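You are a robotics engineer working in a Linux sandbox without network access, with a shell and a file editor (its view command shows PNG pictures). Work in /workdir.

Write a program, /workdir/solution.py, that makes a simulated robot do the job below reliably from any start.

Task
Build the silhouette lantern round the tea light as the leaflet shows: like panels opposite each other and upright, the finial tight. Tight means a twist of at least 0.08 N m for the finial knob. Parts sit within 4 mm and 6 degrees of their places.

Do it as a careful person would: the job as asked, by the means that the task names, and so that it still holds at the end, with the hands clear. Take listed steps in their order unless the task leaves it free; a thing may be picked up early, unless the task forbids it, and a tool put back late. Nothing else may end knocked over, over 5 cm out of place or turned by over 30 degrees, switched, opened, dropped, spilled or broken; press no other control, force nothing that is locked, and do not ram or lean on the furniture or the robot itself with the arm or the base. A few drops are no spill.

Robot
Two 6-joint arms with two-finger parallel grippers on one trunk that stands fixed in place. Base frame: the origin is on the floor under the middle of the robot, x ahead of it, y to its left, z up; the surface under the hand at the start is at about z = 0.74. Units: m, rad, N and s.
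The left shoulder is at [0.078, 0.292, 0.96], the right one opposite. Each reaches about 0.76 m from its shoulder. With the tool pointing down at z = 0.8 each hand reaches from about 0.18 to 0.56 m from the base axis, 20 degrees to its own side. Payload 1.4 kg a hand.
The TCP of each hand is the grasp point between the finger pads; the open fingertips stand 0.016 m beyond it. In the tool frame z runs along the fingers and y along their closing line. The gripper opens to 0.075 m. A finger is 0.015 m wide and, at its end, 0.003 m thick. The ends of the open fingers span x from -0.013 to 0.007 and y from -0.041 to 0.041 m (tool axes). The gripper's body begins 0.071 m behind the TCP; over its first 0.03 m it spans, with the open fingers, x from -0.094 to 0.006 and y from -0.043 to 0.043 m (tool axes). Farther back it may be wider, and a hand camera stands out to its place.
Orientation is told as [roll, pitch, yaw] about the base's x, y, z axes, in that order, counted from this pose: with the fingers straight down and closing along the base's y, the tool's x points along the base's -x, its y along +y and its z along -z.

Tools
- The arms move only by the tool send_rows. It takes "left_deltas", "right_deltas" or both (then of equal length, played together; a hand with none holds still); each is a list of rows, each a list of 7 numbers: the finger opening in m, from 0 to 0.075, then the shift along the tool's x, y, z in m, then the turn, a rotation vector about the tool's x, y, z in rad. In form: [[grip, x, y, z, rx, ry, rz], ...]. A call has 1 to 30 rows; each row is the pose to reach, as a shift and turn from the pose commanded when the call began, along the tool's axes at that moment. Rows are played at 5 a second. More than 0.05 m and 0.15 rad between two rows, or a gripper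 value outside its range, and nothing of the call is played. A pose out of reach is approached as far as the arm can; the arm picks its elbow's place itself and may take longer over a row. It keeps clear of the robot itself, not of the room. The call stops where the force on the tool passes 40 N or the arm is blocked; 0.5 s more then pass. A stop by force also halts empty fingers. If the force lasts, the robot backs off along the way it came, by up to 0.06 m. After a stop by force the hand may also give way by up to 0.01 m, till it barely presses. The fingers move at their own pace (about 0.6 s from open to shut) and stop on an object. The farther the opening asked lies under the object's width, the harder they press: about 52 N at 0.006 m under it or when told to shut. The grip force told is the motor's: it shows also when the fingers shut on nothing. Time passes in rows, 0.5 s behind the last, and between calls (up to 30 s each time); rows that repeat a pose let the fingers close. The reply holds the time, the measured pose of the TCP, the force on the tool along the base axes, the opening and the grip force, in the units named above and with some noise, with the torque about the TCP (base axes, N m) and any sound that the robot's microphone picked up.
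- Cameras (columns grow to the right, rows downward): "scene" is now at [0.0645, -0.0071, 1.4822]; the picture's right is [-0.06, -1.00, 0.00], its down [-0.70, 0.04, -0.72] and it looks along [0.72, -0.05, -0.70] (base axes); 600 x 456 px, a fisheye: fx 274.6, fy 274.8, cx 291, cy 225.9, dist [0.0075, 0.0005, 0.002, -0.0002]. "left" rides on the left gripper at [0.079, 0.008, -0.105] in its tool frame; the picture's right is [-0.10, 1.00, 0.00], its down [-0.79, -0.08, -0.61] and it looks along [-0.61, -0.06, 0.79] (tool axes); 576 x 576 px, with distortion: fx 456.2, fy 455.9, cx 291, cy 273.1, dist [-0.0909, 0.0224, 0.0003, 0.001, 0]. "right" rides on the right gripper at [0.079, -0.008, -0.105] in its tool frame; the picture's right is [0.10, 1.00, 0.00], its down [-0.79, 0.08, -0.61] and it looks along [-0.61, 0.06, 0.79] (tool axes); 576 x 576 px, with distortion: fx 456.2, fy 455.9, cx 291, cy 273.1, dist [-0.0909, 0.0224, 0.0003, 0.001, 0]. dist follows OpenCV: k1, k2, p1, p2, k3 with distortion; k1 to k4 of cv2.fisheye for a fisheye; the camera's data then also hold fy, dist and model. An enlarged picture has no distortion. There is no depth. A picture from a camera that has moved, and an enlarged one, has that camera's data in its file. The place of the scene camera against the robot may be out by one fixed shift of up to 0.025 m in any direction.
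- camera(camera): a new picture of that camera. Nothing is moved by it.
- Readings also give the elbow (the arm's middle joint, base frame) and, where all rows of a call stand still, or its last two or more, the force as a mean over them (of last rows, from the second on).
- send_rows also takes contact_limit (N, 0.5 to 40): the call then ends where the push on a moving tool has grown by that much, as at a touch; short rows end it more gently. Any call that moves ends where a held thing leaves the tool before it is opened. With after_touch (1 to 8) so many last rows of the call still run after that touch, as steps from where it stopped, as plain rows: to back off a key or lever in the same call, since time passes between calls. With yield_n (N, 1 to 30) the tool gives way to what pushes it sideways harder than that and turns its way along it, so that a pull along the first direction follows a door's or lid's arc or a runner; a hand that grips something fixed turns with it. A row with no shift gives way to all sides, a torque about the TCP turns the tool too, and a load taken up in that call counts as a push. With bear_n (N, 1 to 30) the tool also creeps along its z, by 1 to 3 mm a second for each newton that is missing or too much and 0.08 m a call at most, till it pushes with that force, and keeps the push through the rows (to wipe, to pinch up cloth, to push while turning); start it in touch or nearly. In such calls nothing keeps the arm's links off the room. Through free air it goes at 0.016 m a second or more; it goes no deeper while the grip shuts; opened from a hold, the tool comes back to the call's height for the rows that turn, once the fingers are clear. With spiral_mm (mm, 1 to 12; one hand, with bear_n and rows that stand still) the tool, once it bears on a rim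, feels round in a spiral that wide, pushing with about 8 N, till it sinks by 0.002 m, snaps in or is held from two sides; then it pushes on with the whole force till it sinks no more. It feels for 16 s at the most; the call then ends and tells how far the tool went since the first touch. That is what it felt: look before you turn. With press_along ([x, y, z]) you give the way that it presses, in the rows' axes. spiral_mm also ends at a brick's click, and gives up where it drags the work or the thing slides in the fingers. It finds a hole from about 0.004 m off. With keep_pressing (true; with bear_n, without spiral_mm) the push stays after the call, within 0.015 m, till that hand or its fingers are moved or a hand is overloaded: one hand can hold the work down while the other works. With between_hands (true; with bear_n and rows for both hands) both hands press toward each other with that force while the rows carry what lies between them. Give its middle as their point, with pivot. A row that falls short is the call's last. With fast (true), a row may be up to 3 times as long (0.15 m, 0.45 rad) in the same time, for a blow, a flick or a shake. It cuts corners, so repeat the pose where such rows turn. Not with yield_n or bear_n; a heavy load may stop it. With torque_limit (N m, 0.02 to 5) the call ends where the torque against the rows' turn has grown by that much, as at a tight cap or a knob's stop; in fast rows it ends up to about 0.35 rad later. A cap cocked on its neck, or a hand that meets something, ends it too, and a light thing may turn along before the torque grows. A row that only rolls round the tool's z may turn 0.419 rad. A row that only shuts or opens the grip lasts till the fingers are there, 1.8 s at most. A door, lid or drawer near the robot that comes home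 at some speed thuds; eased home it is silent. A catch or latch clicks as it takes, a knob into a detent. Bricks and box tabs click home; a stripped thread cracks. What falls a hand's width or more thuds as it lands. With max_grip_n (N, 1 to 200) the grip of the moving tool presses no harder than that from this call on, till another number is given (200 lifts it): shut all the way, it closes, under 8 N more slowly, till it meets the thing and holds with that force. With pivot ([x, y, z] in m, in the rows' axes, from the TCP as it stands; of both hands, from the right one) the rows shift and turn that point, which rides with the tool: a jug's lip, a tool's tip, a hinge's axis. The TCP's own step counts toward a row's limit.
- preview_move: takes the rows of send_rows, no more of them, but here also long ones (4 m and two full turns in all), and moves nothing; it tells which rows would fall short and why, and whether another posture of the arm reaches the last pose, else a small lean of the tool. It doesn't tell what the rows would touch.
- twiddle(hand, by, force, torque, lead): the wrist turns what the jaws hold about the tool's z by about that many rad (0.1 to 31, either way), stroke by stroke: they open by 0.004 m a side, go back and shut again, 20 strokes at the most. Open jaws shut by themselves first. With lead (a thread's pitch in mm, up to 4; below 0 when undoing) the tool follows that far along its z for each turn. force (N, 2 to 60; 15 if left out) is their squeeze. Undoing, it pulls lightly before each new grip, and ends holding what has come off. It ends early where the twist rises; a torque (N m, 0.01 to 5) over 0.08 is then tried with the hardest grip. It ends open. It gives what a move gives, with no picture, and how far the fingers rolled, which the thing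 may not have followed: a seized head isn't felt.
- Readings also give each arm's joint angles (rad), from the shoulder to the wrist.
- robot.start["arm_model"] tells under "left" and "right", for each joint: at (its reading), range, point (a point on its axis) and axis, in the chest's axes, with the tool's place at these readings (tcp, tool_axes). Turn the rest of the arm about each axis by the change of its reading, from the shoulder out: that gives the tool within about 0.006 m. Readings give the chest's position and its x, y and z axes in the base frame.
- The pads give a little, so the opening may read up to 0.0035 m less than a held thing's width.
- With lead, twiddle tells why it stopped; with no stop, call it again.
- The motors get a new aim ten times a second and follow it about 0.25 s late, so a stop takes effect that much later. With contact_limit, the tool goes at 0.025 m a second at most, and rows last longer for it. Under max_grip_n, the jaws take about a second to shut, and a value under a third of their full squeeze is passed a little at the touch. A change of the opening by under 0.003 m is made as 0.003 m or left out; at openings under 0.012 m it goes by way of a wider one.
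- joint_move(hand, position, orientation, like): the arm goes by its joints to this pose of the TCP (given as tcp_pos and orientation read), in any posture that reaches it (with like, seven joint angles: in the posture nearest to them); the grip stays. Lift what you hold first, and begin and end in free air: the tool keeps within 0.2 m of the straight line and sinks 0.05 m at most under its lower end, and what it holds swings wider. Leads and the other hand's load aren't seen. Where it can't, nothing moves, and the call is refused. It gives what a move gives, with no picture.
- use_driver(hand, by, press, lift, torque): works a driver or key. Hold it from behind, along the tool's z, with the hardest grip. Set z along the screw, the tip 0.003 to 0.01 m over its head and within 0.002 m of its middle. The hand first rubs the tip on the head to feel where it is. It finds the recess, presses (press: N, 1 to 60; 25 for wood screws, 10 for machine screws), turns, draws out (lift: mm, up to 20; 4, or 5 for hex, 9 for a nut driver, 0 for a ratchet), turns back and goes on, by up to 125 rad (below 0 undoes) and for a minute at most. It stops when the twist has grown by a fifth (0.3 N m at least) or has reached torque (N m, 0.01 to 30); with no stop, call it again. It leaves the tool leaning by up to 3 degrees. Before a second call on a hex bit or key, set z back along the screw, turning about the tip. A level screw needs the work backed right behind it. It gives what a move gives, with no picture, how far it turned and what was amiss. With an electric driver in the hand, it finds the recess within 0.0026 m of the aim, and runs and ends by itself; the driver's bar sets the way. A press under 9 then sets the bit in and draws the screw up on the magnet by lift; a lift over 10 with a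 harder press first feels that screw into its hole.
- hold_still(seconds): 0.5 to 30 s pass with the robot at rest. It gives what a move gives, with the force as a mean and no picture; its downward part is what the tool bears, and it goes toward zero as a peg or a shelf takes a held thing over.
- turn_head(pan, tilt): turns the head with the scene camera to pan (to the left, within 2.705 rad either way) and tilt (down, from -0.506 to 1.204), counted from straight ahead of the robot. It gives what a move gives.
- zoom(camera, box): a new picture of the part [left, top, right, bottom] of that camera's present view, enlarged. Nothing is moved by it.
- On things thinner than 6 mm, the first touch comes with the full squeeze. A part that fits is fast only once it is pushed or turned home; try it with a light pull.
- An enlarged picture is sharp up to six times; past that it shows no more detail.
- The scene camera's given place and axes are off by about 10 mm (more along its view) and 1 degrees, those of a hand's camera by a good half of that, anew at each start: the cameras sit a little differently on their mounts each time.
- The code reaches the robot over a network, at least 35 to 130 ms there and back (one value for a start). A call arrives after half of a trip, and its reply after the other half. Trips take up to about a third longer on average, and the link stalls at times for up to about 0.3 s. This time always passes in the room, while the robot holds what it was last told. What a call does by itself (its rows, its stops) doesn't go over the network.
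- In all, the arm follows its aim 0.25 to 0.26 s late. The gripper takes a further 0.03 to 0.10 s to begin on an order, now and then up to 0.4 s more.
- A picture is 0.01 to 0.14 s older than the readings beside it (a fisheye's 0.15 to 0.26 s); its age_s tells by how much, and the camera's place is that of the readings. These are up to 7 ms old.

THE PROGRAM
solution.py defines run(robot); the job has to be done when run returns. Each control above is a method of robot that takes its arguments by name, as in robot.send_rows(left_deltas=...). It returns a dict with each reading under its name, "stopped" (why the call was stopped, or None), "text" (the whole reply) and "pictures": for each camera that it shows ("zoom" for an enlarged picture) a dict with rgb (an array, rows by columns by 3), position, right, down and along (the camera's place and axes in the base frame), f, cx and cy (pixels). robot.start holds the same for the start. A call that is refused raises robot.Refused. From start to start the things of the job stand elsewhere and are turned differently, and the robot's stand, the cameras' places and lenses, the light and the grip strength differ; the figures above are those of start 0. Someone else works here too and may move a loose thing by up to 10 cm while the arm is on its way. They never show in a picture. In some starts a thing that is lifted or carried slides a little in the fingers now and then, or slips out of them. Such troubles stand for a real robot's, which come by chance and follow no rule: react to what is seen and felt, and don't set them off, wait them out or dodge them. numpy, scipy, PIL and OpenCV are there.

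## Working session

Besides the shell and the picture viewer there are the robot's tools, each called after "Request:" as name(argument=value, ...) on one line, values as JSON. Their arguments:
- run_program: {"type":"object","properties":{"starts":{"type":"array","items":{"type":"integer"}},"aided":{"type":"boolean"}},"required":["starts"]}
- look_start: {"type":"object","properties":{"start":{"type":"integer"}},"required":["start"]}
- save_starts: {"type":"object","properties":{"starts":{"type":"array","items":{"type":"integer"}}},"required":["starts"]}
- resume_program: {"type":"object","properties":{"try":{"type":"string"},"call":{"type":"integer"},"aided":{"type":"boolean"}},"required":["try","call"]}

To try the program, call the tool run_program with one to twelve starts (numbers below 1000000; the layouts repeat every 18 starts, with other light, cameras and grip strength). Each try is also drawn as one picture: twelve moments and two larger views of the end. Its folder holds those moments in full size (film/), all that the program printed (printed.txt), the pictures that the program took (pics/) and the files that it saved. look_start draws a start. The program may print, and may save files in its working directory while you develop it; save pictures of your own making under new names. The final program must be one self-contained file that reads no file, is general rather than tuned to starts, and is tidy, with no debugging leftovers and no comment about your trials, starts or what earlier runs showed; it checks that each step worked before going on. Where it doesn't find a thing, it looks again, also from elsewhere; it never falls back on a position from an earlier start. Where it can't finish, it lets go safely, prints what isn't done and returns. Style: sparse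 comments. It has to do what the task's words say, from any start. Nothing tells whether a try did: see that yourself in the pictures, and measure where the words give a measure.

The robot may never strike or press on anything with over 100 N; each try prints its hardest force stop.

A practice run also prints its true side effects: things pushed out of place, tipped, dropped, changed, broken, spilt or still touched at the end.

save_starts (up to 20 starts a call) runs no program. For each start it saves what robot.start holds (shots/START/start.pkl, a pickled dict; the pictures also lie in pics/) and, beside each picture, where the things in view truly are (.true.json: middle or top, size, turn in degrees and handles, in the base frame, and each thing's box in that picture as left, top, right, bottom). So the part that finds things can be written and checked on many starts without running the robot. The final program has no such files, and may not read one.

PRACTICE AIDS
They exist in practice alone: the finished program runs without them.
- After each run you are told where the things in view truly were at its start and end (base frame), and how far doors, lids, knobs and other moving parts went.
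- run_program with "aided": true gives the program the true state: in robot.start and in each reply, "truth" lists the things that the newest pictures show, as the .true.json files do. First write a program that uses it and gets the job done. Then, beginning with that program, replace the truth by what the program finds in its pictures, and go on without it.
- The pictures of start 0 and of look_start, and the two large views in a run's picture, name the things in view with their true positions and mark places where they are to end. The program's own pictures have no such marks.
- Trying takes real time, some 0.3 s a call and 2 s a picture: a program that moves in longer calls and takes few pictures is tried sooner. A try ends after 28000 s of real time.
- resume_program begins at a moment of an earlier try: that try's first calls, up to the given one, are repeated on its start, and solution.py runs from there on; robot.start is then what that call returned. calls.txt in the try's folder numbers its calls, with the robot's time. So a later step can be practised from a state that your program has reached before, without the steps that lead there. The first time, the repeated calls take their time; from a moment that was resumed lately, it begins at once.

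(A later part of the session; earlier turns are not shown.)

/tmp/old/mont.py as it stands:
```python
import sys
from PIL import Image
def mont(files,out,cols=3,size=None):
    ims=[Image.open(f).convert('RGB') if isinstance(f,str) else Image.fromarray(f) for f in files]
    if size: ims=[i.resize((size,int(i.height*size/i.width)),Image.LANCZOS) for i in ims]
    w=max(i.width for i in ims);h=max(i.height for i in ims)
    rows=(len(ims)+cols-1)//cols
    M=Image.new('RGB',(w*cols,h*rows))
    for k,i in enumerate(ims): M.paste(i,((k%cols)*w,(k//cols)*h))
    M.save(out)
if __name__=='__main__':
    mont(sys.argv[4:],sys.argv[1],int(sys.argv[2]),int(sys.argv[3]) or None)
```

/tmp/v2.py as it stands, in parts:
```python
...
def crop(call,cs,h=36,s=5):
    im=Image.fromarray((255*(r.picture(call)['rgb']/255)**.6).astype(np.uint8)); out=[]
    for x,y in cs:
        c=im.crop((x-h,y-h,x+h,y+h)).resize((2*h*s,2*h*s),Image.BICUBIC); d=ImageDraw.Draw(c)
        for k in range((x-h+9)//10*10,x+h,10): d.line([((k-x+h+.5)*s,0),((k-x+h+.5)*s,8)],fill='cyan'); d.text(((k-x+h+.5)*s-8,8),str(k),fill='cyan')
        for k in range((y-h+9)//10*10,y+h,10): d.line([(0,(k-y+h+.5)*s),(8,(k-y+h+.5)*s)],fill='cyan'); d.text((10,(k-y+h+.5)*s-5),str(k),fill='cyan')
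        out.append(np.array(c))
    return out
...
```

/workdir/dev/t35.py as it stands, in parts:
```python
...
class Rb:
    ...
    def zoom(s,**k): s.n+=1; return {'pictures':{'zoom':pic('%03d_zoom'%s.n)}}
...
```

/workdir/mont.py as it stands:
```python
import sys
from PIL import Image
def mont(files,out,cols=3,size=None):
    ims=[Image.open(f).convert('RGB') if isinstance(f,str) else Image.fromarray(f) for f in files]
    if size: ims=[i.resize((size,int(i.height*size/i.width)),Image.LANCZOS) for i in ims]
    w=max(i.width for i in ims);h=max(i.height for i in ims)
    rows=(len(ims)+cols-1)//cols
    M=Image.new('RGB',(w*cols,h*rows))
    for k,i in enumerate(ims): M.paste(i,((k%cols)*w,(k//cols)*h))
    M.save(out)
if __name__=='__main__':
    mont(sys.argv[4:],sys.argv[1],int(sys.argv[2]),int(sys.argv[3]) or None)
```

Request:
run_program(starts=[190,191,192,193,194,195,196,197,223,224])

```text
start 190: the program ran to its end; ended at 1186 s after 672 calls; force stops 0; side effects: none; picture: runs/057_start190/film.png
truly, at the start (base frame, m): battery tea light middle [0.339, 0.11, 0.766], turned -162.0 degrees; corner post middle [0.527, 0.198, 0.803], turned -90.0 degrees; corner post middle [0.527, 0.153, 0.803], turned -90.0 degrees; corner post middle [0.527, 0.108, 0.803], turned -90.0 degrees; corner post middle [0.527, 0.063, 0.803], turned -90.0 degrees; fir tree panel middle [0.555, -0.22, 0.792], turned -90.0 degrees; butterfly panel middle [0.555, -0.32, 0.792], turned -90.0 degrees; fir tree panel middle [0.465, -0.32, 0.792], turned -90.0 degrees; butterfly panel middle [0.465, -0.22, 0.792], turned -90.0 degrees; lantern roof middle [0.392, -0.297, 0.776], turned 95.0 degrees; finial knob middle [0.58, 0.245, 0.764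], turned -133.0 degrees; pendant box middle [0.472, -0.76, 0.749], turned -86.0 degrees
truly, at the end (base frame, m): corner post middle [0.508, -0.105, 0.809], turned -91.0 degrees; corner post middle [0.508, -0.033, 0.809], turned -91.0 degrees; corner post middle [0.436, -0.106, 0.809], turned 179.0 degrees; corner post middle [0.435, -0.033, 0.809], turned -91.0 degrees; fir tree panel middle [0.435, -0.069, 0.818], turned 90.0 degrees; butterfly panel middle [0.472, -0.106, 0.818], turned 180.0 degrees; lantern roof middle [0.472, -0.07, 0.883], turned 90.0 degrees; finial knob middle [0.472, -0.07, 0.92], turned -139.0 degrees

start 191: the program ran to its end; ended at 1131 s after 642 calls; force stops 0; side effects: none; picture: runs/057_start191/film.png
truly, at the start (base frame, m): battery tea light middle [0.287, 0.045, 0.766], turned 170.0 degrees; corner post middle [0.477, 0.198, 0.803], turned -90.0 degrees; corner post middle [0.477, 0.153, 0.803], turned -90.0 degrees; corner post middle [0.477, 0.108, 0.803], turned -90.0 degrees; corner post middle [0.477, 0.063, 0.803], turned -90.0 degrees; fir tree panel middle [0.505, -0.22, 0.792], turned -90.0 degrees; butterfly panel middle [0.505, -0.32, 0.792], turned -90.0 degrees; fir tree panel middle [0.415, -0.32, 0.792], turned -90.0 degrees; butterfly panel middle [0.415, -0.22, 0.792], turned -90.0 degrees; lantern roof middle [0.325, -0.348, 0.776], turned -86.0 degrees; lantern base middle [0.422, -0.07, 0.765], turned -90.0 degrees; green job board middle [0.392, -0.07, 0.756], turned -90.0 degrees; lantern leaflet middle [0.693, -0.075, 0.873], turned -85.0 degrees
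truly, at the end (base frame, m): corner post middle [0.458, -0.106, 0.809], turned -91.0 degrees; corner post middle [0.458, -0.033, 0.809], turned -1.0 degrees; corner post middle [0.385, -0.105, 0.809], turned -91.0 degrees; corner post middle [0.386, -0.033, 0.809], turned -91.0 degrees; fir tree panel middle [0.385, -0.069, 0.818], turned 89.0 degrees; butterfly panel middle [0.421, -0.105, 0.818], turned 179.0 degrees; lantern roof middle [0.422, -0.07, 0.883], turned 90.0 degrees; finial knob middle [0.422, -0.07, 0.92], turned 12.0 degrees

start 192: the program ran to its end; ended at 1223 s after 693 calls; force stops 0; side effects: none; picture: runs/057_start192/film.png
truly, at the start (base frame, m): battery tea light middle [0.373, -0.018, 0.766], turned 40.0 degrees; corner post middle [0.527, 0.197, 0.803], turned -90.0 degrees; corner post middle [0.527, 0.152, 0.803], turned -90.0 degrees; corner post middle [0.527, 0.107, 0.803], turned -90.0 degrees; corner post middle [0.527, 0.062, 0.803], turned -90.0 degrees; fir tree panel middle [0.555, -0.22, 0.792], turned -90.0 degrees; butterfly panel middle [0.555, -0.32, 0.792], turned -90.0 degrees; fir tree panel middle [0.465, -0.32, 0.792], turned -90.0 degrees; butterfly panel middle [0.465, -0.22, 0.792], turned -90.0 degrees; lantern roof middle [0.389, -0.232, 0.776], turned -16.0 degrees; finial knob middle [0.48, 0.051, 0.764], turned -51.0 degrees; pendant box middle [0.472, -0.76, 0.749], turned -86.0 degrees
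truly, at the end (base frame, m): corner post middle [0.507, -0.106, 0.809], turned -91.0 degrees; corner post middle [0.508, -0.034, 0.809], turned -91.0 degrees; corner post middle [0.435, -0.105, 0.809], turned 179.0 degrees; corner post middle [0.436, -0.033, 0.809], turned -91.0 degrees; fir tree panel middle [0.435, -0.069, 0.818], turned -91.0 degrees; lantern roof middle [0.472, -0.07, 0.883], turned -1.0 degrees; finial knob middle [0.472, -0.07, 0.92], turned 4.0 degrees

start 193: the program ran to its end; ended at 1104 s after 653 calls; force stops 0; side effects: none; picture: runs/057_start193/film.png
truly, at the start (base frame, m): battery tea light middle [0.293, 0.006, 0.766], turned -14.0 degrees; corner post middle [0.477, 0.248, 0.803], turned -90.0 degrees; corner post middle [0.477, 0.203, 0.803], turned -90.0 degrees; corner post middle [0.477, 0.158, 0.803], turned -90.0 degrees; corner post middle [0.477, 0.113, 0.803], turned -90.0 degrees; fir tree panel middle [0.505, -0.17, 0.792], turned -90.0 degrees; butterfly panel middle [0.505, -0.27, 0.792], turned -90.0 degrees; fir tree panel middle [0.415, -0.27, 0.792], turned -90.0 degrees; butterfly panel middle [0.415, -0.17, 0.792], turned -90.0 degrees; lantern roof middle [0.317, -0.21, 0.776], turned -90.0 degrees; finial knob middle [0.431, 0.297, 0.764], turned -156.0 degrees; pendant box middle [0.422, -0.71, 0.749], turned -86.0 degrees; wax tin middle [0.512, -0.71, 0.748], turned -90.0 degrees
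truly, at the end (base frame, m): corner post middle [0.457, -0.055, 0.809], turned -1.0 degrees; corner post middle [0.458, 0.017, 0.809], turned 179.0 degrees; corner post middle [0.385, -0.055, 0.809], turned -90.0 degrees; corner post middle [0.386, 0.017, 0.809], turned -91.0 degrees; fir tree panel middle [0.386, -0.019, 0.818], turned -90.0 degrees; lantern roof middle [0.422, -0.019, 0.883], turned -91.0 degrees; finial knob middle [0.422, -0.019, 0.92], turned -162.0 degrees; pendant box middle [0.422, -0.71, 0.749], turned -86.0 degrees; wax tin middle [0.512, -0.71, 0.748], turned -90.0 degrees

start 194: the program ran to its end; ended at 1038 s after 603 calls; force stops 0; side effects: none; picture: runs/057_start194/film.png
truly, at the start (base frame, m): battery tea light middle [0.258, 0.208, 0.766], turned -112.0 degrees; corner post middle [0.427, 0.248, 0.803], turned -90.0 degrees; corner post middle [0.427, 0.203, 0.803], turned -90.0 degrees; corner post middle [0.427, 0.158, 0.803], turned -90.0 degrees; corner post middle [0.427, 0.113, 0.803], turned -90.0 degrees; fir tree panel middle [0.455, -0.17, 0.792], turned -90.0 degrees; butterfly panel middle [0.455, -0.27, 0.792], turned -90.0 degrees; fir tree panel middle [0.365, -0.27, 0.792], turned -90.0 degrees; butterfly panel middle [0.365, -0.17, 0.792], turned -90.0 degrees; lantern roof middle [0.267, -0.21, 0.776], turned -90.0 degrees; finial knob middle [0.385, 0.178, 0.764], turned -88.0 degrees; lantern base middle [0.372, -0.02, 0.765], turned -90.0 degrees; green job board middle [0.342, -0.02, 0.756], turned -90.0 degrees; lantern leaflet middle [0.64, -0.038, 0.873], turned -93.0 degrees
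truly, at the end (base frame, m): battery tea light middle [0.371, -0.019, 0.792], turned 158.0 degrees; corner post middle [0.408, -0.056, 0.809], turned 0.0 degrees; corner post middle [0.408, 0.017, 0.809], turned 90.0 degrees; corner post middle [0.336, -0.056, 0.809], turned 179.0 degrees; corner post middle [0.336, 0.016, 0.809], turned -91.0 degrees; fir tree panel middle [0.408, -0.02, 0.818], turned -91.0 degrees; fir tree panel middle [0.336, -0.019, 0.818], turned -90.0 degrees; butterfly panel middle [0.372, -0.056, 0.818], turned 180.0 degrees; lantern roof middle [0.371, -0.02, 0.883], turned 0.0 degrees; finial knob middle [0.371, -0.02, 0.92], turned -104.0 degrees; pendant box middle [0.372, -0.71, 0.749], turned -86.0 degrees; wax tin middle [0.462, -0.71, 0.748], turned -90.0 degrees

start 195: the program ran to its end; ended at 1098 s after 633 calls; force stops 0; side effects: none; picture: runs/057_start195/film.png
truly, at the start (base frame, m): battery tea light middle [0.36, 0.136, 0.766], turned 162.0 degrees; corner post middle [0.427, 0.197, 0.803], turned -90.0 degrees; corner post middle [0.427, 0.152, 0.803], turned -90.0 degrees; corner post middle [0.427, 0.107, 0.803], turned -90.0 degrees; corner post middle [0.427, 0.062, 0.803], turned -90.0 degrees; fir tree panel middle [0.455, -0.22, 0.792], turned -90.0 degrees; butterfly panel middle [0.455, -0.32, 0.792], turned -90.0 degrees; fir tree panel middle [0.365, -0.32, 0.792], turned -90.0 degrees; butterfly panel middle [0.365, -0.22, 0.792], turned -90.0 degrees; lantern roof middle [0.287, -0.234, 0.776], turned 78.0 degrees; finial knob middle [0.365, 0.08, 0.764], turned 95.0 degrees; lantern base middle [0.372, -0.07, 0.765], turned -90.0 degrees; green job board middle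 [0.342, -0.07, 0.756], turned -90.0 degrees; lantern leaflet middle [0.646, -0.162, 0.873], turned -99.0 degrees
truly, at the end (base frame, m): corner post middle [0.408, -0.106, 0.809], turned -90.0 degrees; corner post middle [0.408, -0.033, 0.809], turned -90.0 degrees; corner post middle [0.336, -0.106, 0.809], turned 180.0 degrees; corner post middle [0.335, -0.034, 0.809], turned 0.0 degrees; fir tree panel middle [0.336, -0.069, 0.818], turned 90.0 degrees; butterfly panel middle [0.371, -0.106, 0.818], turned 179.0 degrees; lantern roof middle [0.372, -0.07, 0.883], turned 0.0 degrees; finial knob middle [0.372, -0.07, 0.92], turned 119.0 degrees; pendant box middle [0.372, -0.76, 0.749], turned -86.0 degrees

start 196: the program ran to its end; ended at 1131 s after 660 calls; force stops 0; side effects: none; picture: runs/057_start196/film.png
truly, at the start (base frame, m): battery tea light middle [0.355, 0.118, 0.766], turned -174.0 degrees; corner post middle [0.527, 0.248, 0.803], turned -90.0 degrees; corner post middle [0.527, 0.203, 0.803], turned -90.0 degrees; corner post middle [0.527, 0.158, 0.803], turned -90.0 degrees; corner post middle [0.527, 0.113, 0.803], turned -90.0 degrees; fir tree panel middle [0.555, -0.17, 0.792], turned -90.0 degrees; butterfly panel middle [0.555, -0.27, 0.792], turned -90.0 degrees; fir tree panel middle [0.465, -0.27, 0.792], turned -90.0 degrees; butterfly panel middle [0.465, -0.17, 0.792], turned -90.0 degrees; lantern roof middle [0.389, -0.175, 0.776], turned 174.0 degrees; finial knob middle [0.394, 0.24, 0.764], turned 71.0 degrees; pendant box middle [0.472, -0.71, 0.749], turned -86.0 degrees; wax tin middle [0.562, -0.71, 0.748], turned -90.0 degrees
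truly, at the end (base frame, m): corner post middle [0.508, 0.017, 0.809], turned -1.0 degrees; corner post middle [0.435, -0.055, 0.809], turned 0.0 degrees; corner post middle [0.436, 0.017, 0.809], turned -90.0 degrees; fir tree panel middle [0.436, -0.019, 0.818], turned -90.0 degrees; lantern roof middle [0.471, -0.019, 0.883], turned 180.0 degrees; finial knob middle [0.471, -0.019, 0.92], turned 82.0 degrees; pendant box middle [0.472, -0.71, 0.749], turned -86.0 degrees

start 197: the program ran to its end; ended at 1105 s after 631 calls; force stops 0; side effects: none; picture: runs/057_start197/film.png
truly, at the start (base frame, m): battery tea light middle [0.279, 0.329, 0.766], turned 41.0 degrees; corner post middle [0.427, 0.297, 0.803], turned -90.0 degrees; corner post middle [0.427, 0.252, 0.803], turned -90.0 degrees; corner post middle [0.427, 0.207, 0.803], turned -90.0 degrees; corner post middle [0.427, 0.162, 0.803], turned -90.0 degrees; fir tree panel middle [0.455, -0.12, 0.792], turned -90.0 degrees; butterfly panel middle [0.455, -0.22, 0.792], turned -90.0 degrees; fir tree panel middle [0.365, -0.22, 0.792], turned -90.0 degrees; butterfly panel middle [0.365, -0.12, 0.792], turned -90.0 degrees; lantern roof middle [0.291, -0.186, 0.776], turned 87.0 degrees; finial knob middle [0.232, 0.023, 0.764], turned 174.0 degrees; lantern base middle [0.372, 0.03, 0.765], turned -90.0 degrees; green job board middle [0.342, 0.03, 0.756], turned -90.0 degrees; lantern leaflet middle [0.644, -0.054, 0.873], turned -97.0 degrees
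truly, at the end (base frame, m): battery tea light middle [0.371, 0.031, 0.792], turned -139.0 degrees; corner post middle [0.408, -0.006, 0.809], turned 179.0 degrees; corner post middle [0.408, 0.066, 0.809], turned 179.0 degrees; corner post middle [0.336, -0.006, 0.809], turned 89.0 degrees; corner post middle [0.336, 0.066, 0.809], turned -91.0 degrees; fir tree panel middle [0.336, 0.031, 0.818], turned -91.0 degrees; butterfly panel middle [0.371, -0.006, 0.818], turned 179.0 degrees; lantern roof middle [0.372, 0.031, 0.883], turned 90.0 degrees; finial knob middle [0.372, 0.031, 0.92], turned -84.0 degrees; pendant box middle [0.372, -0.66, 0.749], turned -86.0 degrees; wax tin middle [0.462, -0.66, 0.748], turned -90.0 degrees

start 223: the program ran to its end; ended at 1085 s after 625 calls; force stops 0; side effects: none; picture: runs/057_start223/film.png
truly, at the start (base frame, m): battery tea light middle [0.552, 0.125, 0.763], turned 52.0 degrees; corner post middle [0.477, 0.148, 0.803], turned -90.0 degrees; corner post middle [0.477, 0.103, 0.803], turned -90.0 degrees; corner post middle [0.477, 0.058, 0.803], turned -90.0 degrees; corner post middle [0.477, 0.013, 0.803], turned -90.0 degrees; fir tree panel middle [0.505, -0.27, 0.792], turned -90.0 degrees; butterfly panel middle [0.505, -0.37, 0.792], turned -90.0 degrees; fir tree panel middle [0.415, -0.37, 0.792], turned -90.0 degrees; butterfly panel middle [0.415, -0.27, 0.792], turned -90.0 degrees; lantern roof middle [0.329, -0.265, 0.776], turned -5.0 degrees; finial knob middle [0.519, 0.198, 0.764], turned 64.0 degrees; lantern base middle [0.422, -0.12, 0.765], turned -90.0 degrees; pendant box middle [0.422, -0.81, 0.749], turned -86.0 degrees; green job board middle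 [0.392, -0.12, 0.756], turned -90.0 degrees
truly, at the end (base frame, m): battery tea light middle [0.421, -0.119, 0.792], turned -26.0 degrees; corner post middle [0.457, -0.156, 0.809], turned -91.0 degrees; corner post middle [0.385, -0.155, 0.809], turned 179.0 degrees; corner post middle [0.385, -0.083, 0.809], turned -90.0 degrees; fir tree panel middle [0.385, -0.119, 0.818], turned 89.0 degrees; butterfly panel middle [0.421, -0.155, 0.818], turned 179.0 degrees; lantern roof middle [0.422, -0.12, 0.883], turned 90.0 degrees; finial knob middle [0.422, -0.12, 0.92], turned 88.0 degrees; lantern base middle [0.421, -0.119, 0.765], turned -90.0 degrees; green job board middle [0.392, -0.12, 0.756], turned -90.0 degrees

start 224: the program ran to its end; ended at 1103 s after 621 calls; force stops 0; side effects: none; picture: runs/057_start224/film.png
truly, at the start (base frame, m): battery tea light middle [0.336, 0.246, 0.766], turned 131.0 degrees; corner post middle [0.427, 0.248, 0.803], turned -90.0 degrees; corner post middle [0.427, 0.203, 0.803], turned -90.0 degrees; corner post middle [0.427, 0.158, 0.803], turned -90.0 degrees; corner post middle [0.427, 0.113, 0.803], turned -90.0 degrees; fir tree panel middle [0.455, -0.17, 0.792], turned -90.0 degrees; butterfly panel middle [0.455, -0.27, 0.792], turned -90.0 degrees; fir tree panel middle [0.365, -0.27, 0.792], turned -90.0 degrees; butterfly panel middle [0.365, -0.17, 0.792], turned -90.0 degrees; lantern roof middle [0.267, -0.21, 0.776], turned -90.0 degrees; finial knob middle [0.241, -0.024, 0.764], turned -84.0 degrees; lantern base middle [0.372, -0.02, 0.765], turned -90.0 degrees; green job board middle [0.342, -0.02, 0.756], turned -90.0 degrees; lantern leaflet middle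 [0.635, -0.052, 0.873], turned -96.0 degrees
truly, at the end (base frame, m): battery tea light middle [0.371, -0.019, 0.792], turned -81.0 degrees; corner post middle [0.408, -0.056, 0.809], turned 0.0 degrees; corner post middle [0.408, 0.016, 0.809], turned 89.0 degrees; corner post middle [0.336, -0.056, 0.809], turned 179.0 degrees; corner post middle [0.336, 0.016, 0.809], turned 179.0 degrees; fir tree panel middle [0.336, -0.019, 0.818], turned -91.0 degrees; butterfly panel middle [0.371, -0.056, 0.818], turned 179.0 degrees; lantern roof middle [0.372, -0.02, 0.883], turned 0.0 degrees; finial knob middle [0.372, -0.02, 0.92], turned -14.0 degrees; pendant box middle [0.372, -0.71, 0.749], turned -86.0 degrees; wax tin middle [0.462, -0.71, 0.748], turned -90.0 degrees
```

```bash
cd /workdir; cmp solution.py bak/final_v16.py && echo same; for s in 190 191 192 193 194 195 196 197 223 224; do d=runs/057_start$s; echo "$s printed:[$(cat $d/printed.txt)] surveys at calls: $(grep ' camera' $d/calls.txt | cut -d' ' -f1 | tr '\n' ' ')"; done; ls runs/057_start190 runs/057_start190/film; ls runs/057_start190/pics | wc -l;  ls runs/057_start190/pics | tail -4; python3 - <<'E'
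import glob,json,numpy as np
from PIL import Image,ImageDraw
from mont import mont
ims=[]
base={190:(.472,-.07),191:(.422,-.07),192:(.472,-.07),193:(.422,-.02),194:(.372,-.02),195:(.372,-.07),196:(.472,-.02),197:(.372,.03),223:(.422,-.12),224:(.372,-.02)}
for s,(x,y) in base.items():
    d='runs/057_start%d/'%s
    calls=[l.split() for l in open(d+'calls.txt')]
    F=sorted(glob.glob(d+'pics/*zoom.png'),key=lambda f:int(f.split('/')[-1].split('_')[0]))
    # last picture pair before the roof is fetched is found by eye; take pictures at fixed shares and the last one
    for f in (F[int(len(F)*.62)],F[int(len(F)*.62)+1],F[-2],F[-1]):
        im=Image.open(f).convert('RGB').resize((240,240)); ImageDraw.Draw(im).text((3,3),'%d %s'%(s,f.split('/')[-1][:3]),fill=(255,255,0)); ims.append(np.array(im))
mont(ims,'/tmp/a.png',8)
E
```

```text
same
190 printed:[] surveys at calls: 4 
191 printed:[] surveys at calls: 4 
192 printed:[] surveys at calls: 4 71 
193 printed:[] surveys at calls: 4 
194 printed:[] surveys at calls: 4 
195 printed:[] surveys at calls: 4 
196 printed:[] surveys at calls: 4 
197 printed:[] surveys at calls: 4 
223 printed:[] surveys at calls: 4 
224 printed:[] surveys at calls: 4 
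runs/057_start190:
calls.txt
film
film.png
pics
printed.txt
solution.py

runs/057_start190/film:
00_0s.png
01_73s.png
02_99s.png
03_150s.png
04_214s.png
05_302s.png
06_375s.png
07_526s.png
08_733s.png
09_955s.png
10_1067s.png
11_1186s.png
480
720_zoom.json
720_zoom.png
721_zoom.json
721_zoom.png
```

View /tmp/a.png

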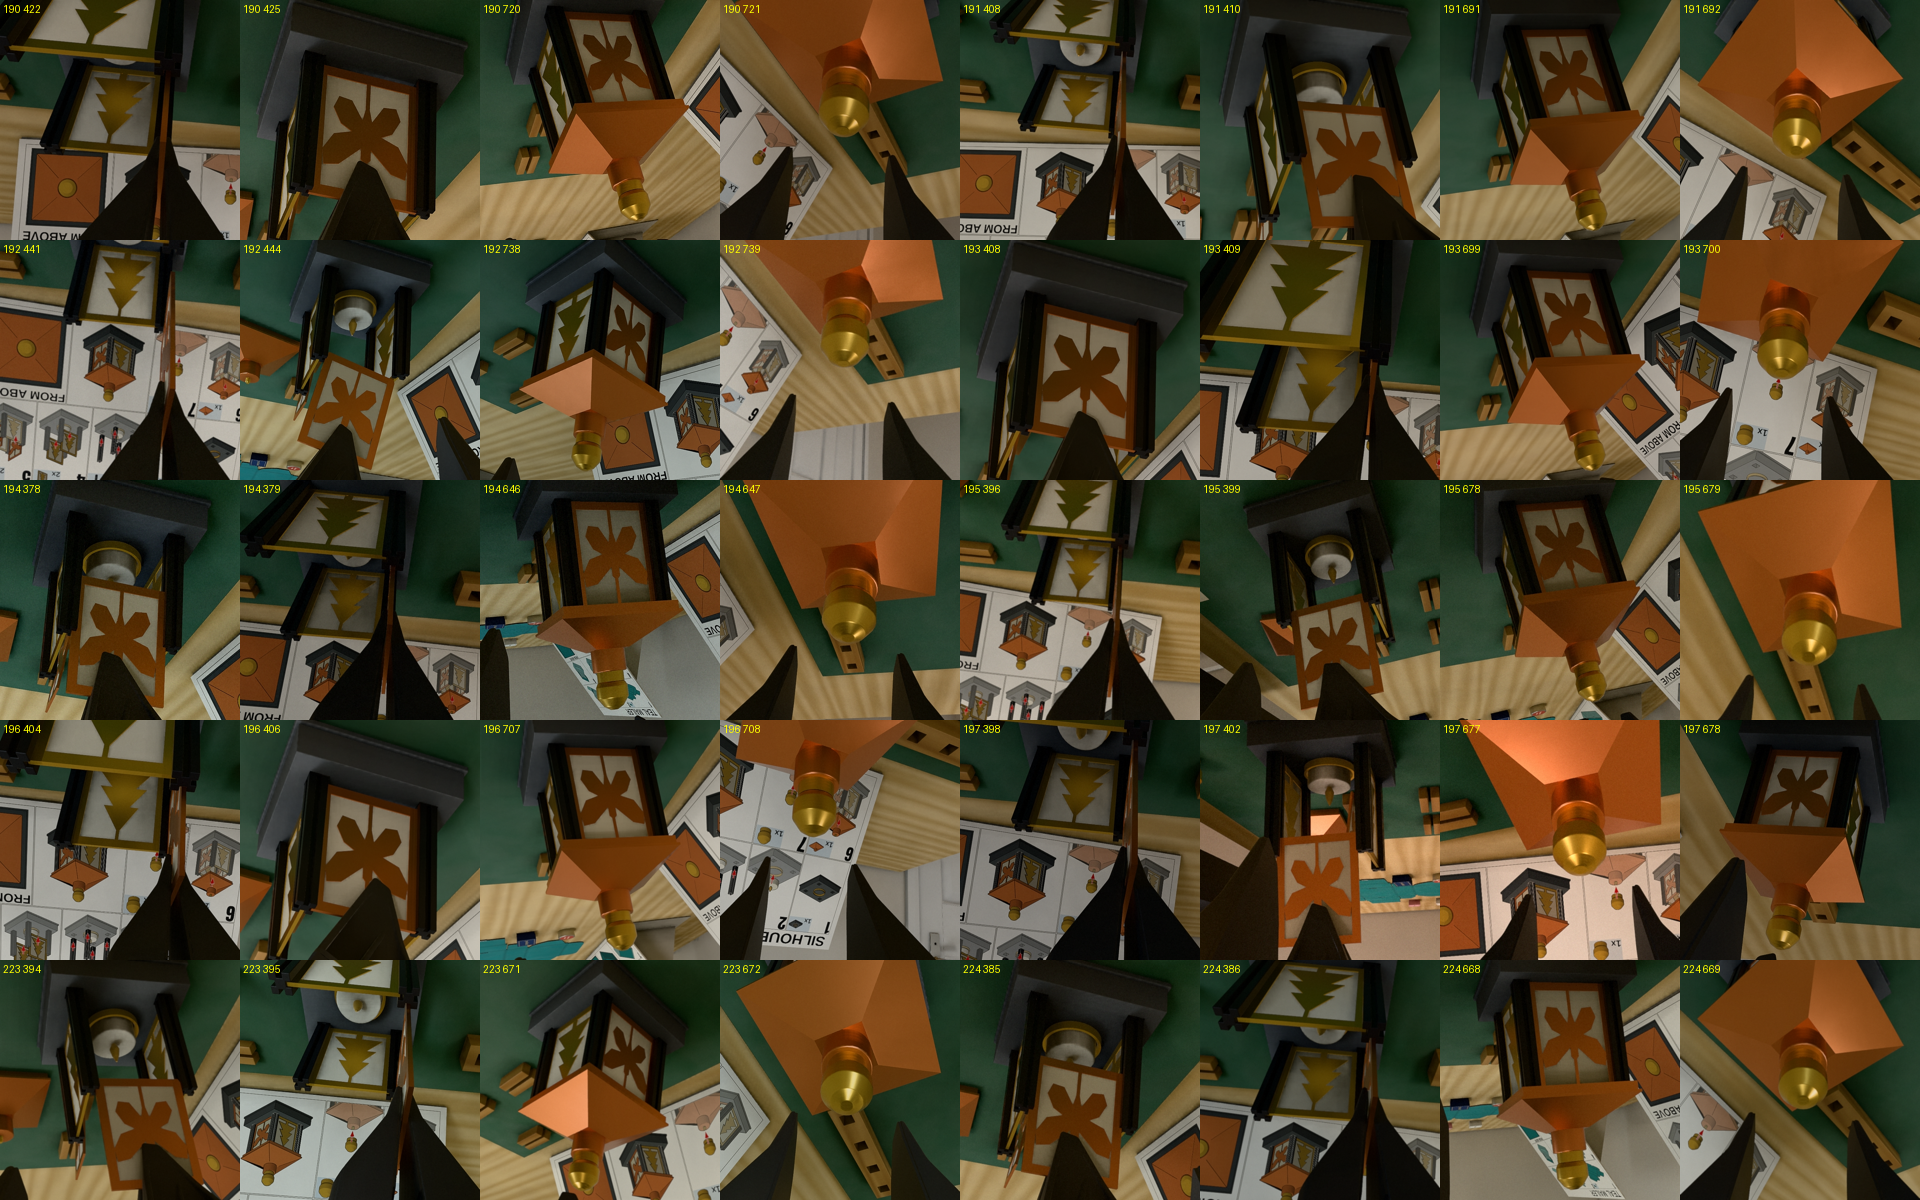

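```bash
cd /workdir; sed -n 60,72p runs/057_start192/calls.txt | tr '\n' ';'; python3 - <<'E'
import glob,numpy as np
from PIL import Image,ImageDraw
from mont import mont
F=sorted(glob.glob('runs/057_start192/pics/*.png'),key=lambda f:int(f.split('/')[-1].split('_')[0]))
F=[f for f in F if ('scene' in f and '000_' not in f) or ('zoom' in f and (62<=int(f.split('/')[-1].split('_')[0])<=73 or 82<=int(f.split('/')[-1].split('_')[0])<=100))][:15]
ims=[]
for f in F:
    im=Image.open(f).convert('RGB')
    if 'scene' in f: im=im.crop((170,40,420,290))
    im=im.resize((300,300),Image.LANCZOS); ImageDraw.Draw(im).text((3,3),f.split('/')[-1],fill=(255,255,0)); ims.append(np.array(im))
mont(ims,'/tmp/a.png',5)
E
for s in 178 179 180 181 182 183 184 185 186 189; do echo -n "$s: $(grep ' camera' runs/056_start$s/calls.txt | cut -d' ' -f1 | tr '\n' ' '); "; done
```

```text
60 149.6 s send_rows;61 149.6 s zoom;62 155.4 s send_rows;63 160.0 s send_rows;64 165.9 s send_rows;65 166.0 s zoom;66 169.9 s send_rows;67 170.7 s joint_move;68 177.7 s send_rows;69 179.8 s send_rows;70 180.7 s joint_move;71 180.7 s camera;72 180.8 s zoom;178: 4 ; 179: 4 ; 180: 4 ; 181: 4 ; 182: 4 142 154 ; 183: 4 ; 184: 4 383 443 ; 185: 4 ; 186: 4 ; 189: 4 448 ; 
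```

View /tmp/a.png

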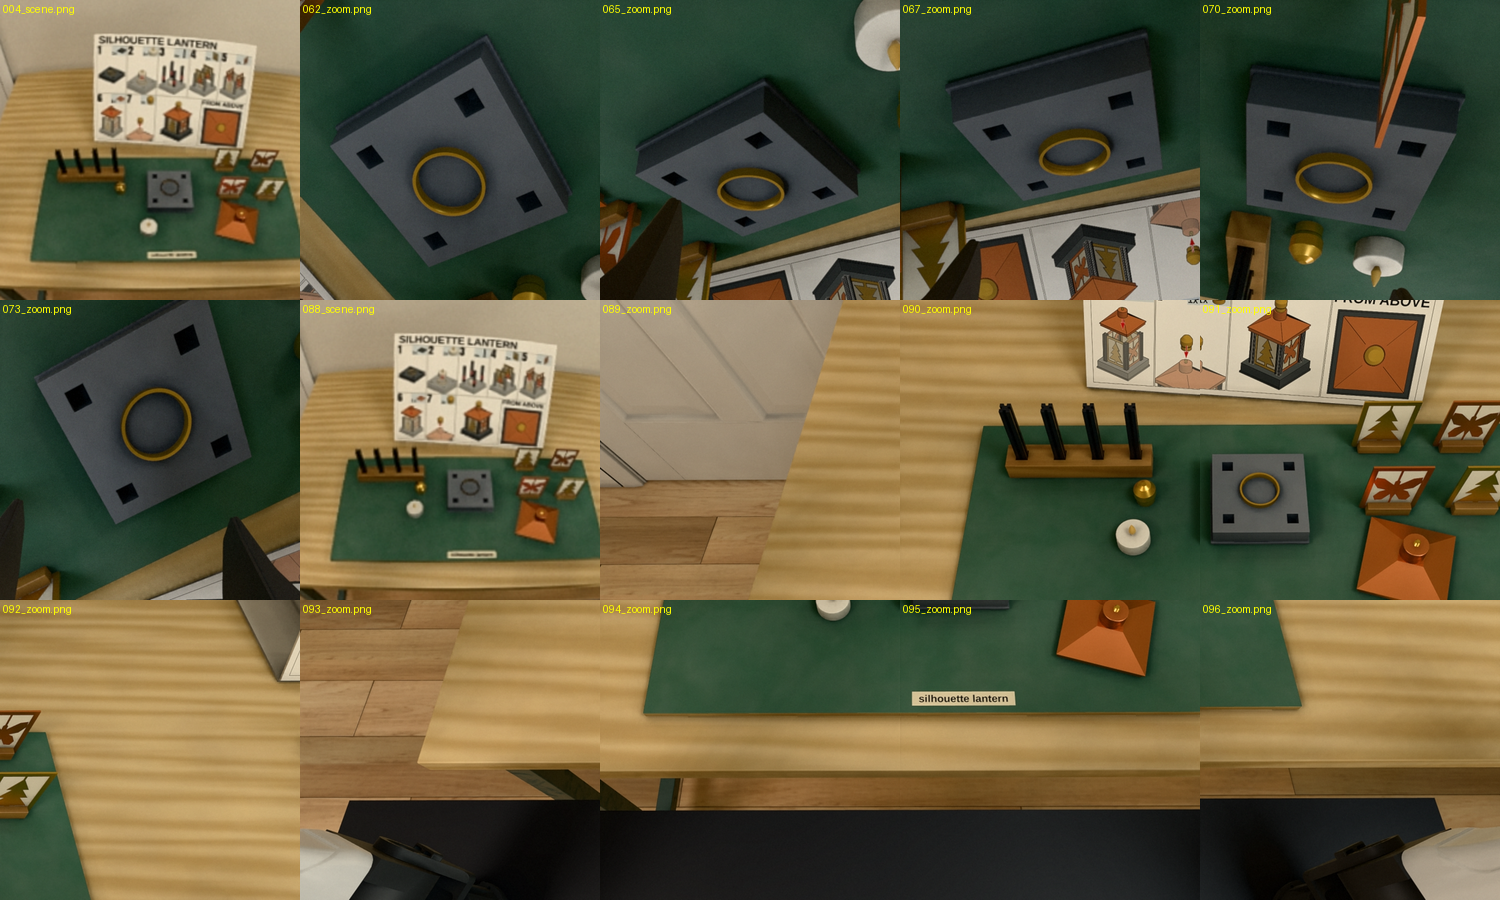

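```bash
cd /workdir; python3 - <<'E'
import glob,numpy as np
from PIL import Image,ImageDraw
from mont import mont
ims=[]
num=lambda f:int(f.split('/')[-1].split('_')[0])
for s in (182,184,189):
    F=sorted(glob.glob('runs/056_start%d/pics/*.png'%s),key=num)
    for k,f in enumerate(F):
        if 'scene' in f and num(f)>4:
            for g in (F[k-3],F[k-2],F[k-1],f):
                im=Image.open(g).convert('RGB')
                if 'scene' in g: im=im.crop((170,40,420,290))
                im=im.resize((330,330),Image.LANCZOS); ImageDraw.Draw(im).text((3,3),'%d %s'%(s,g.split('/')[-1]),fill=(255,255,0)); ims.append(np.array(im))
mont(ims,'/tmp/a.png',4)
E
```

```text
(no output)
```

View /tmp/a.png

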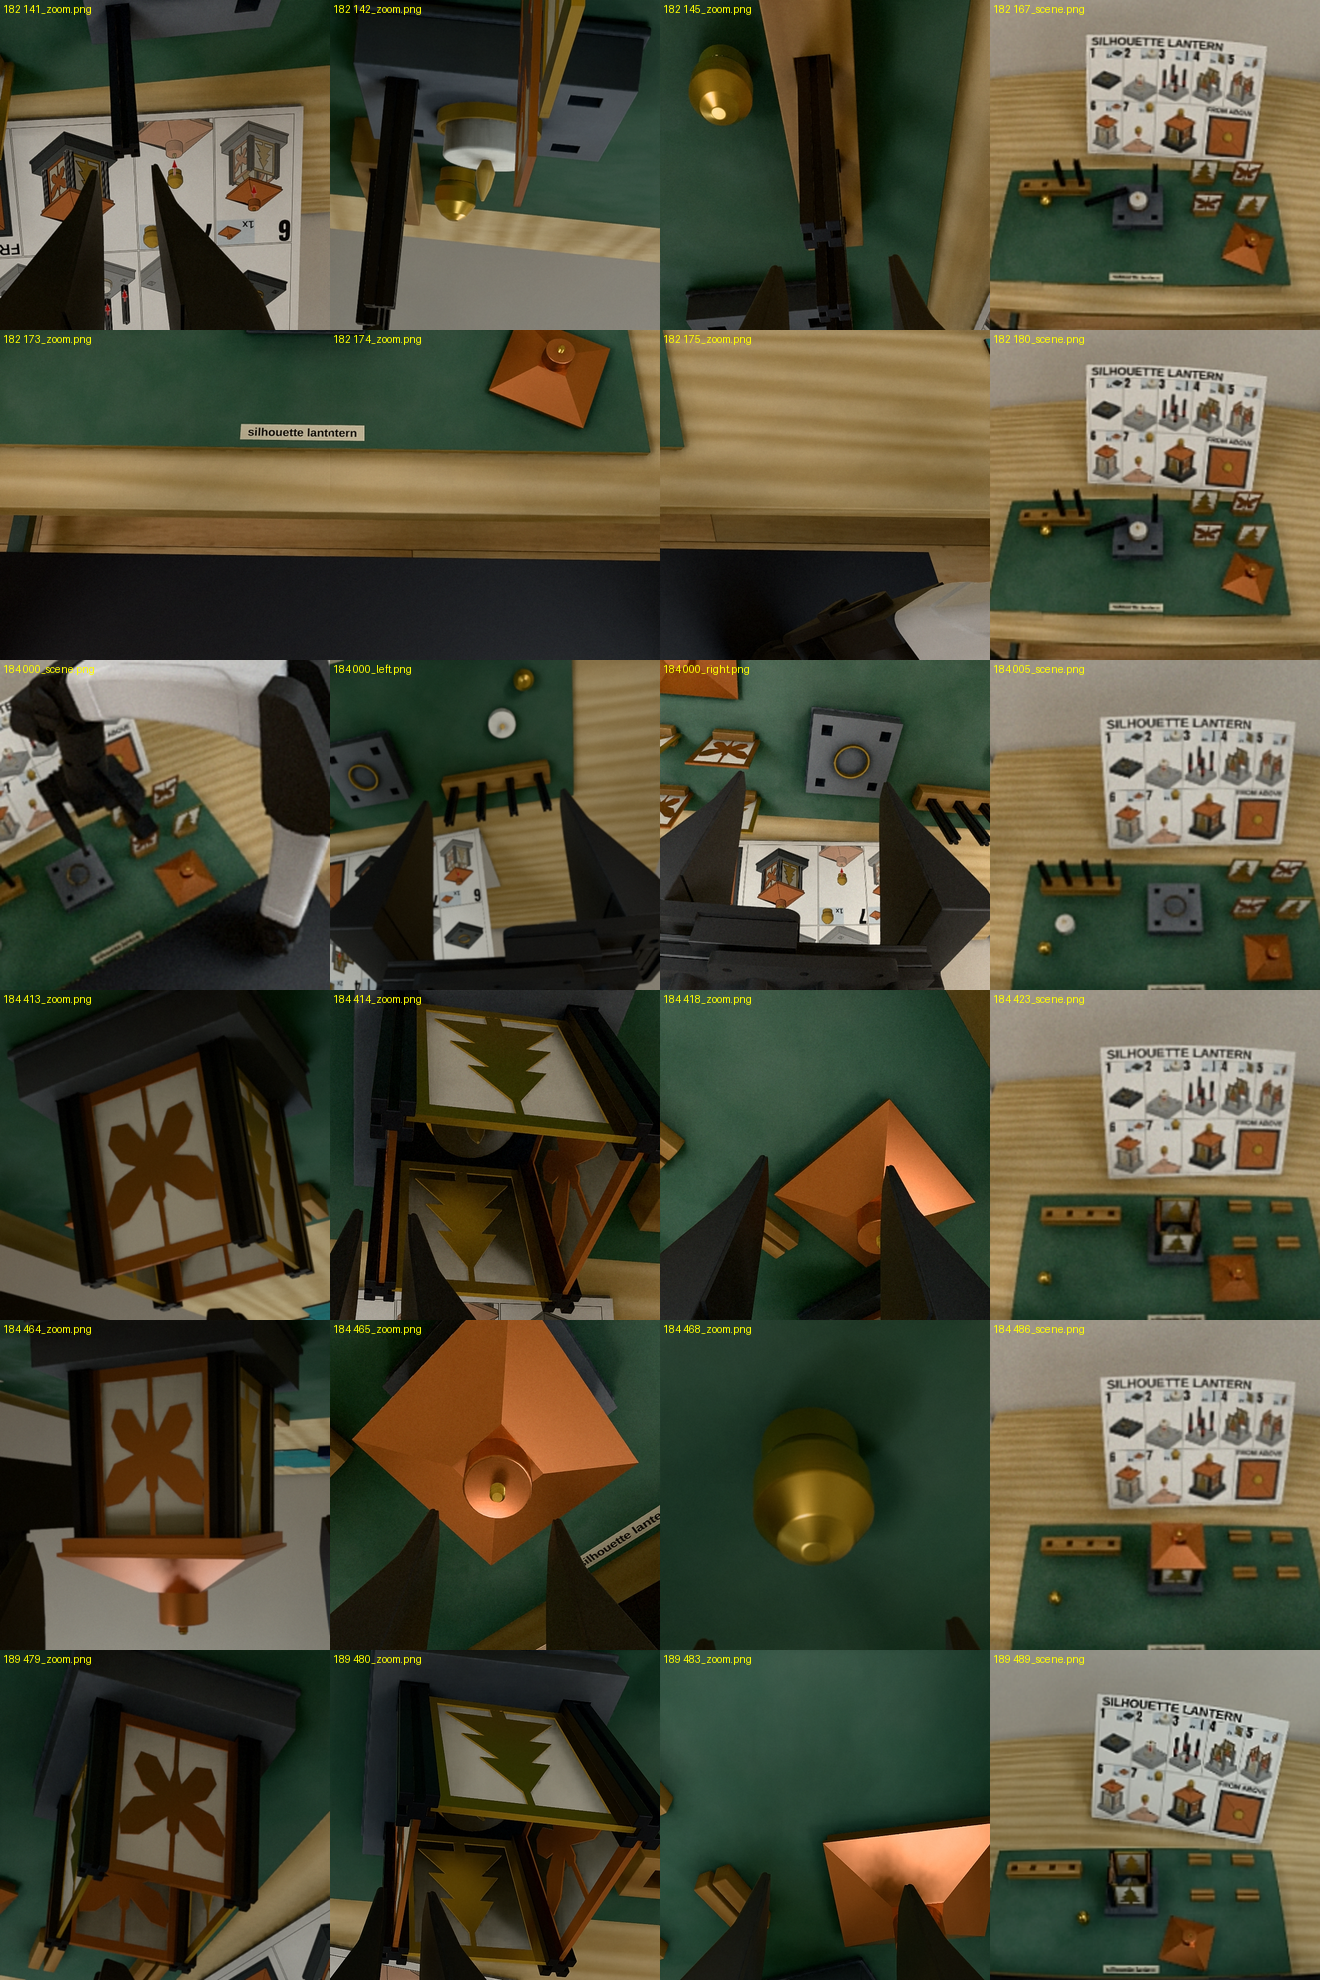

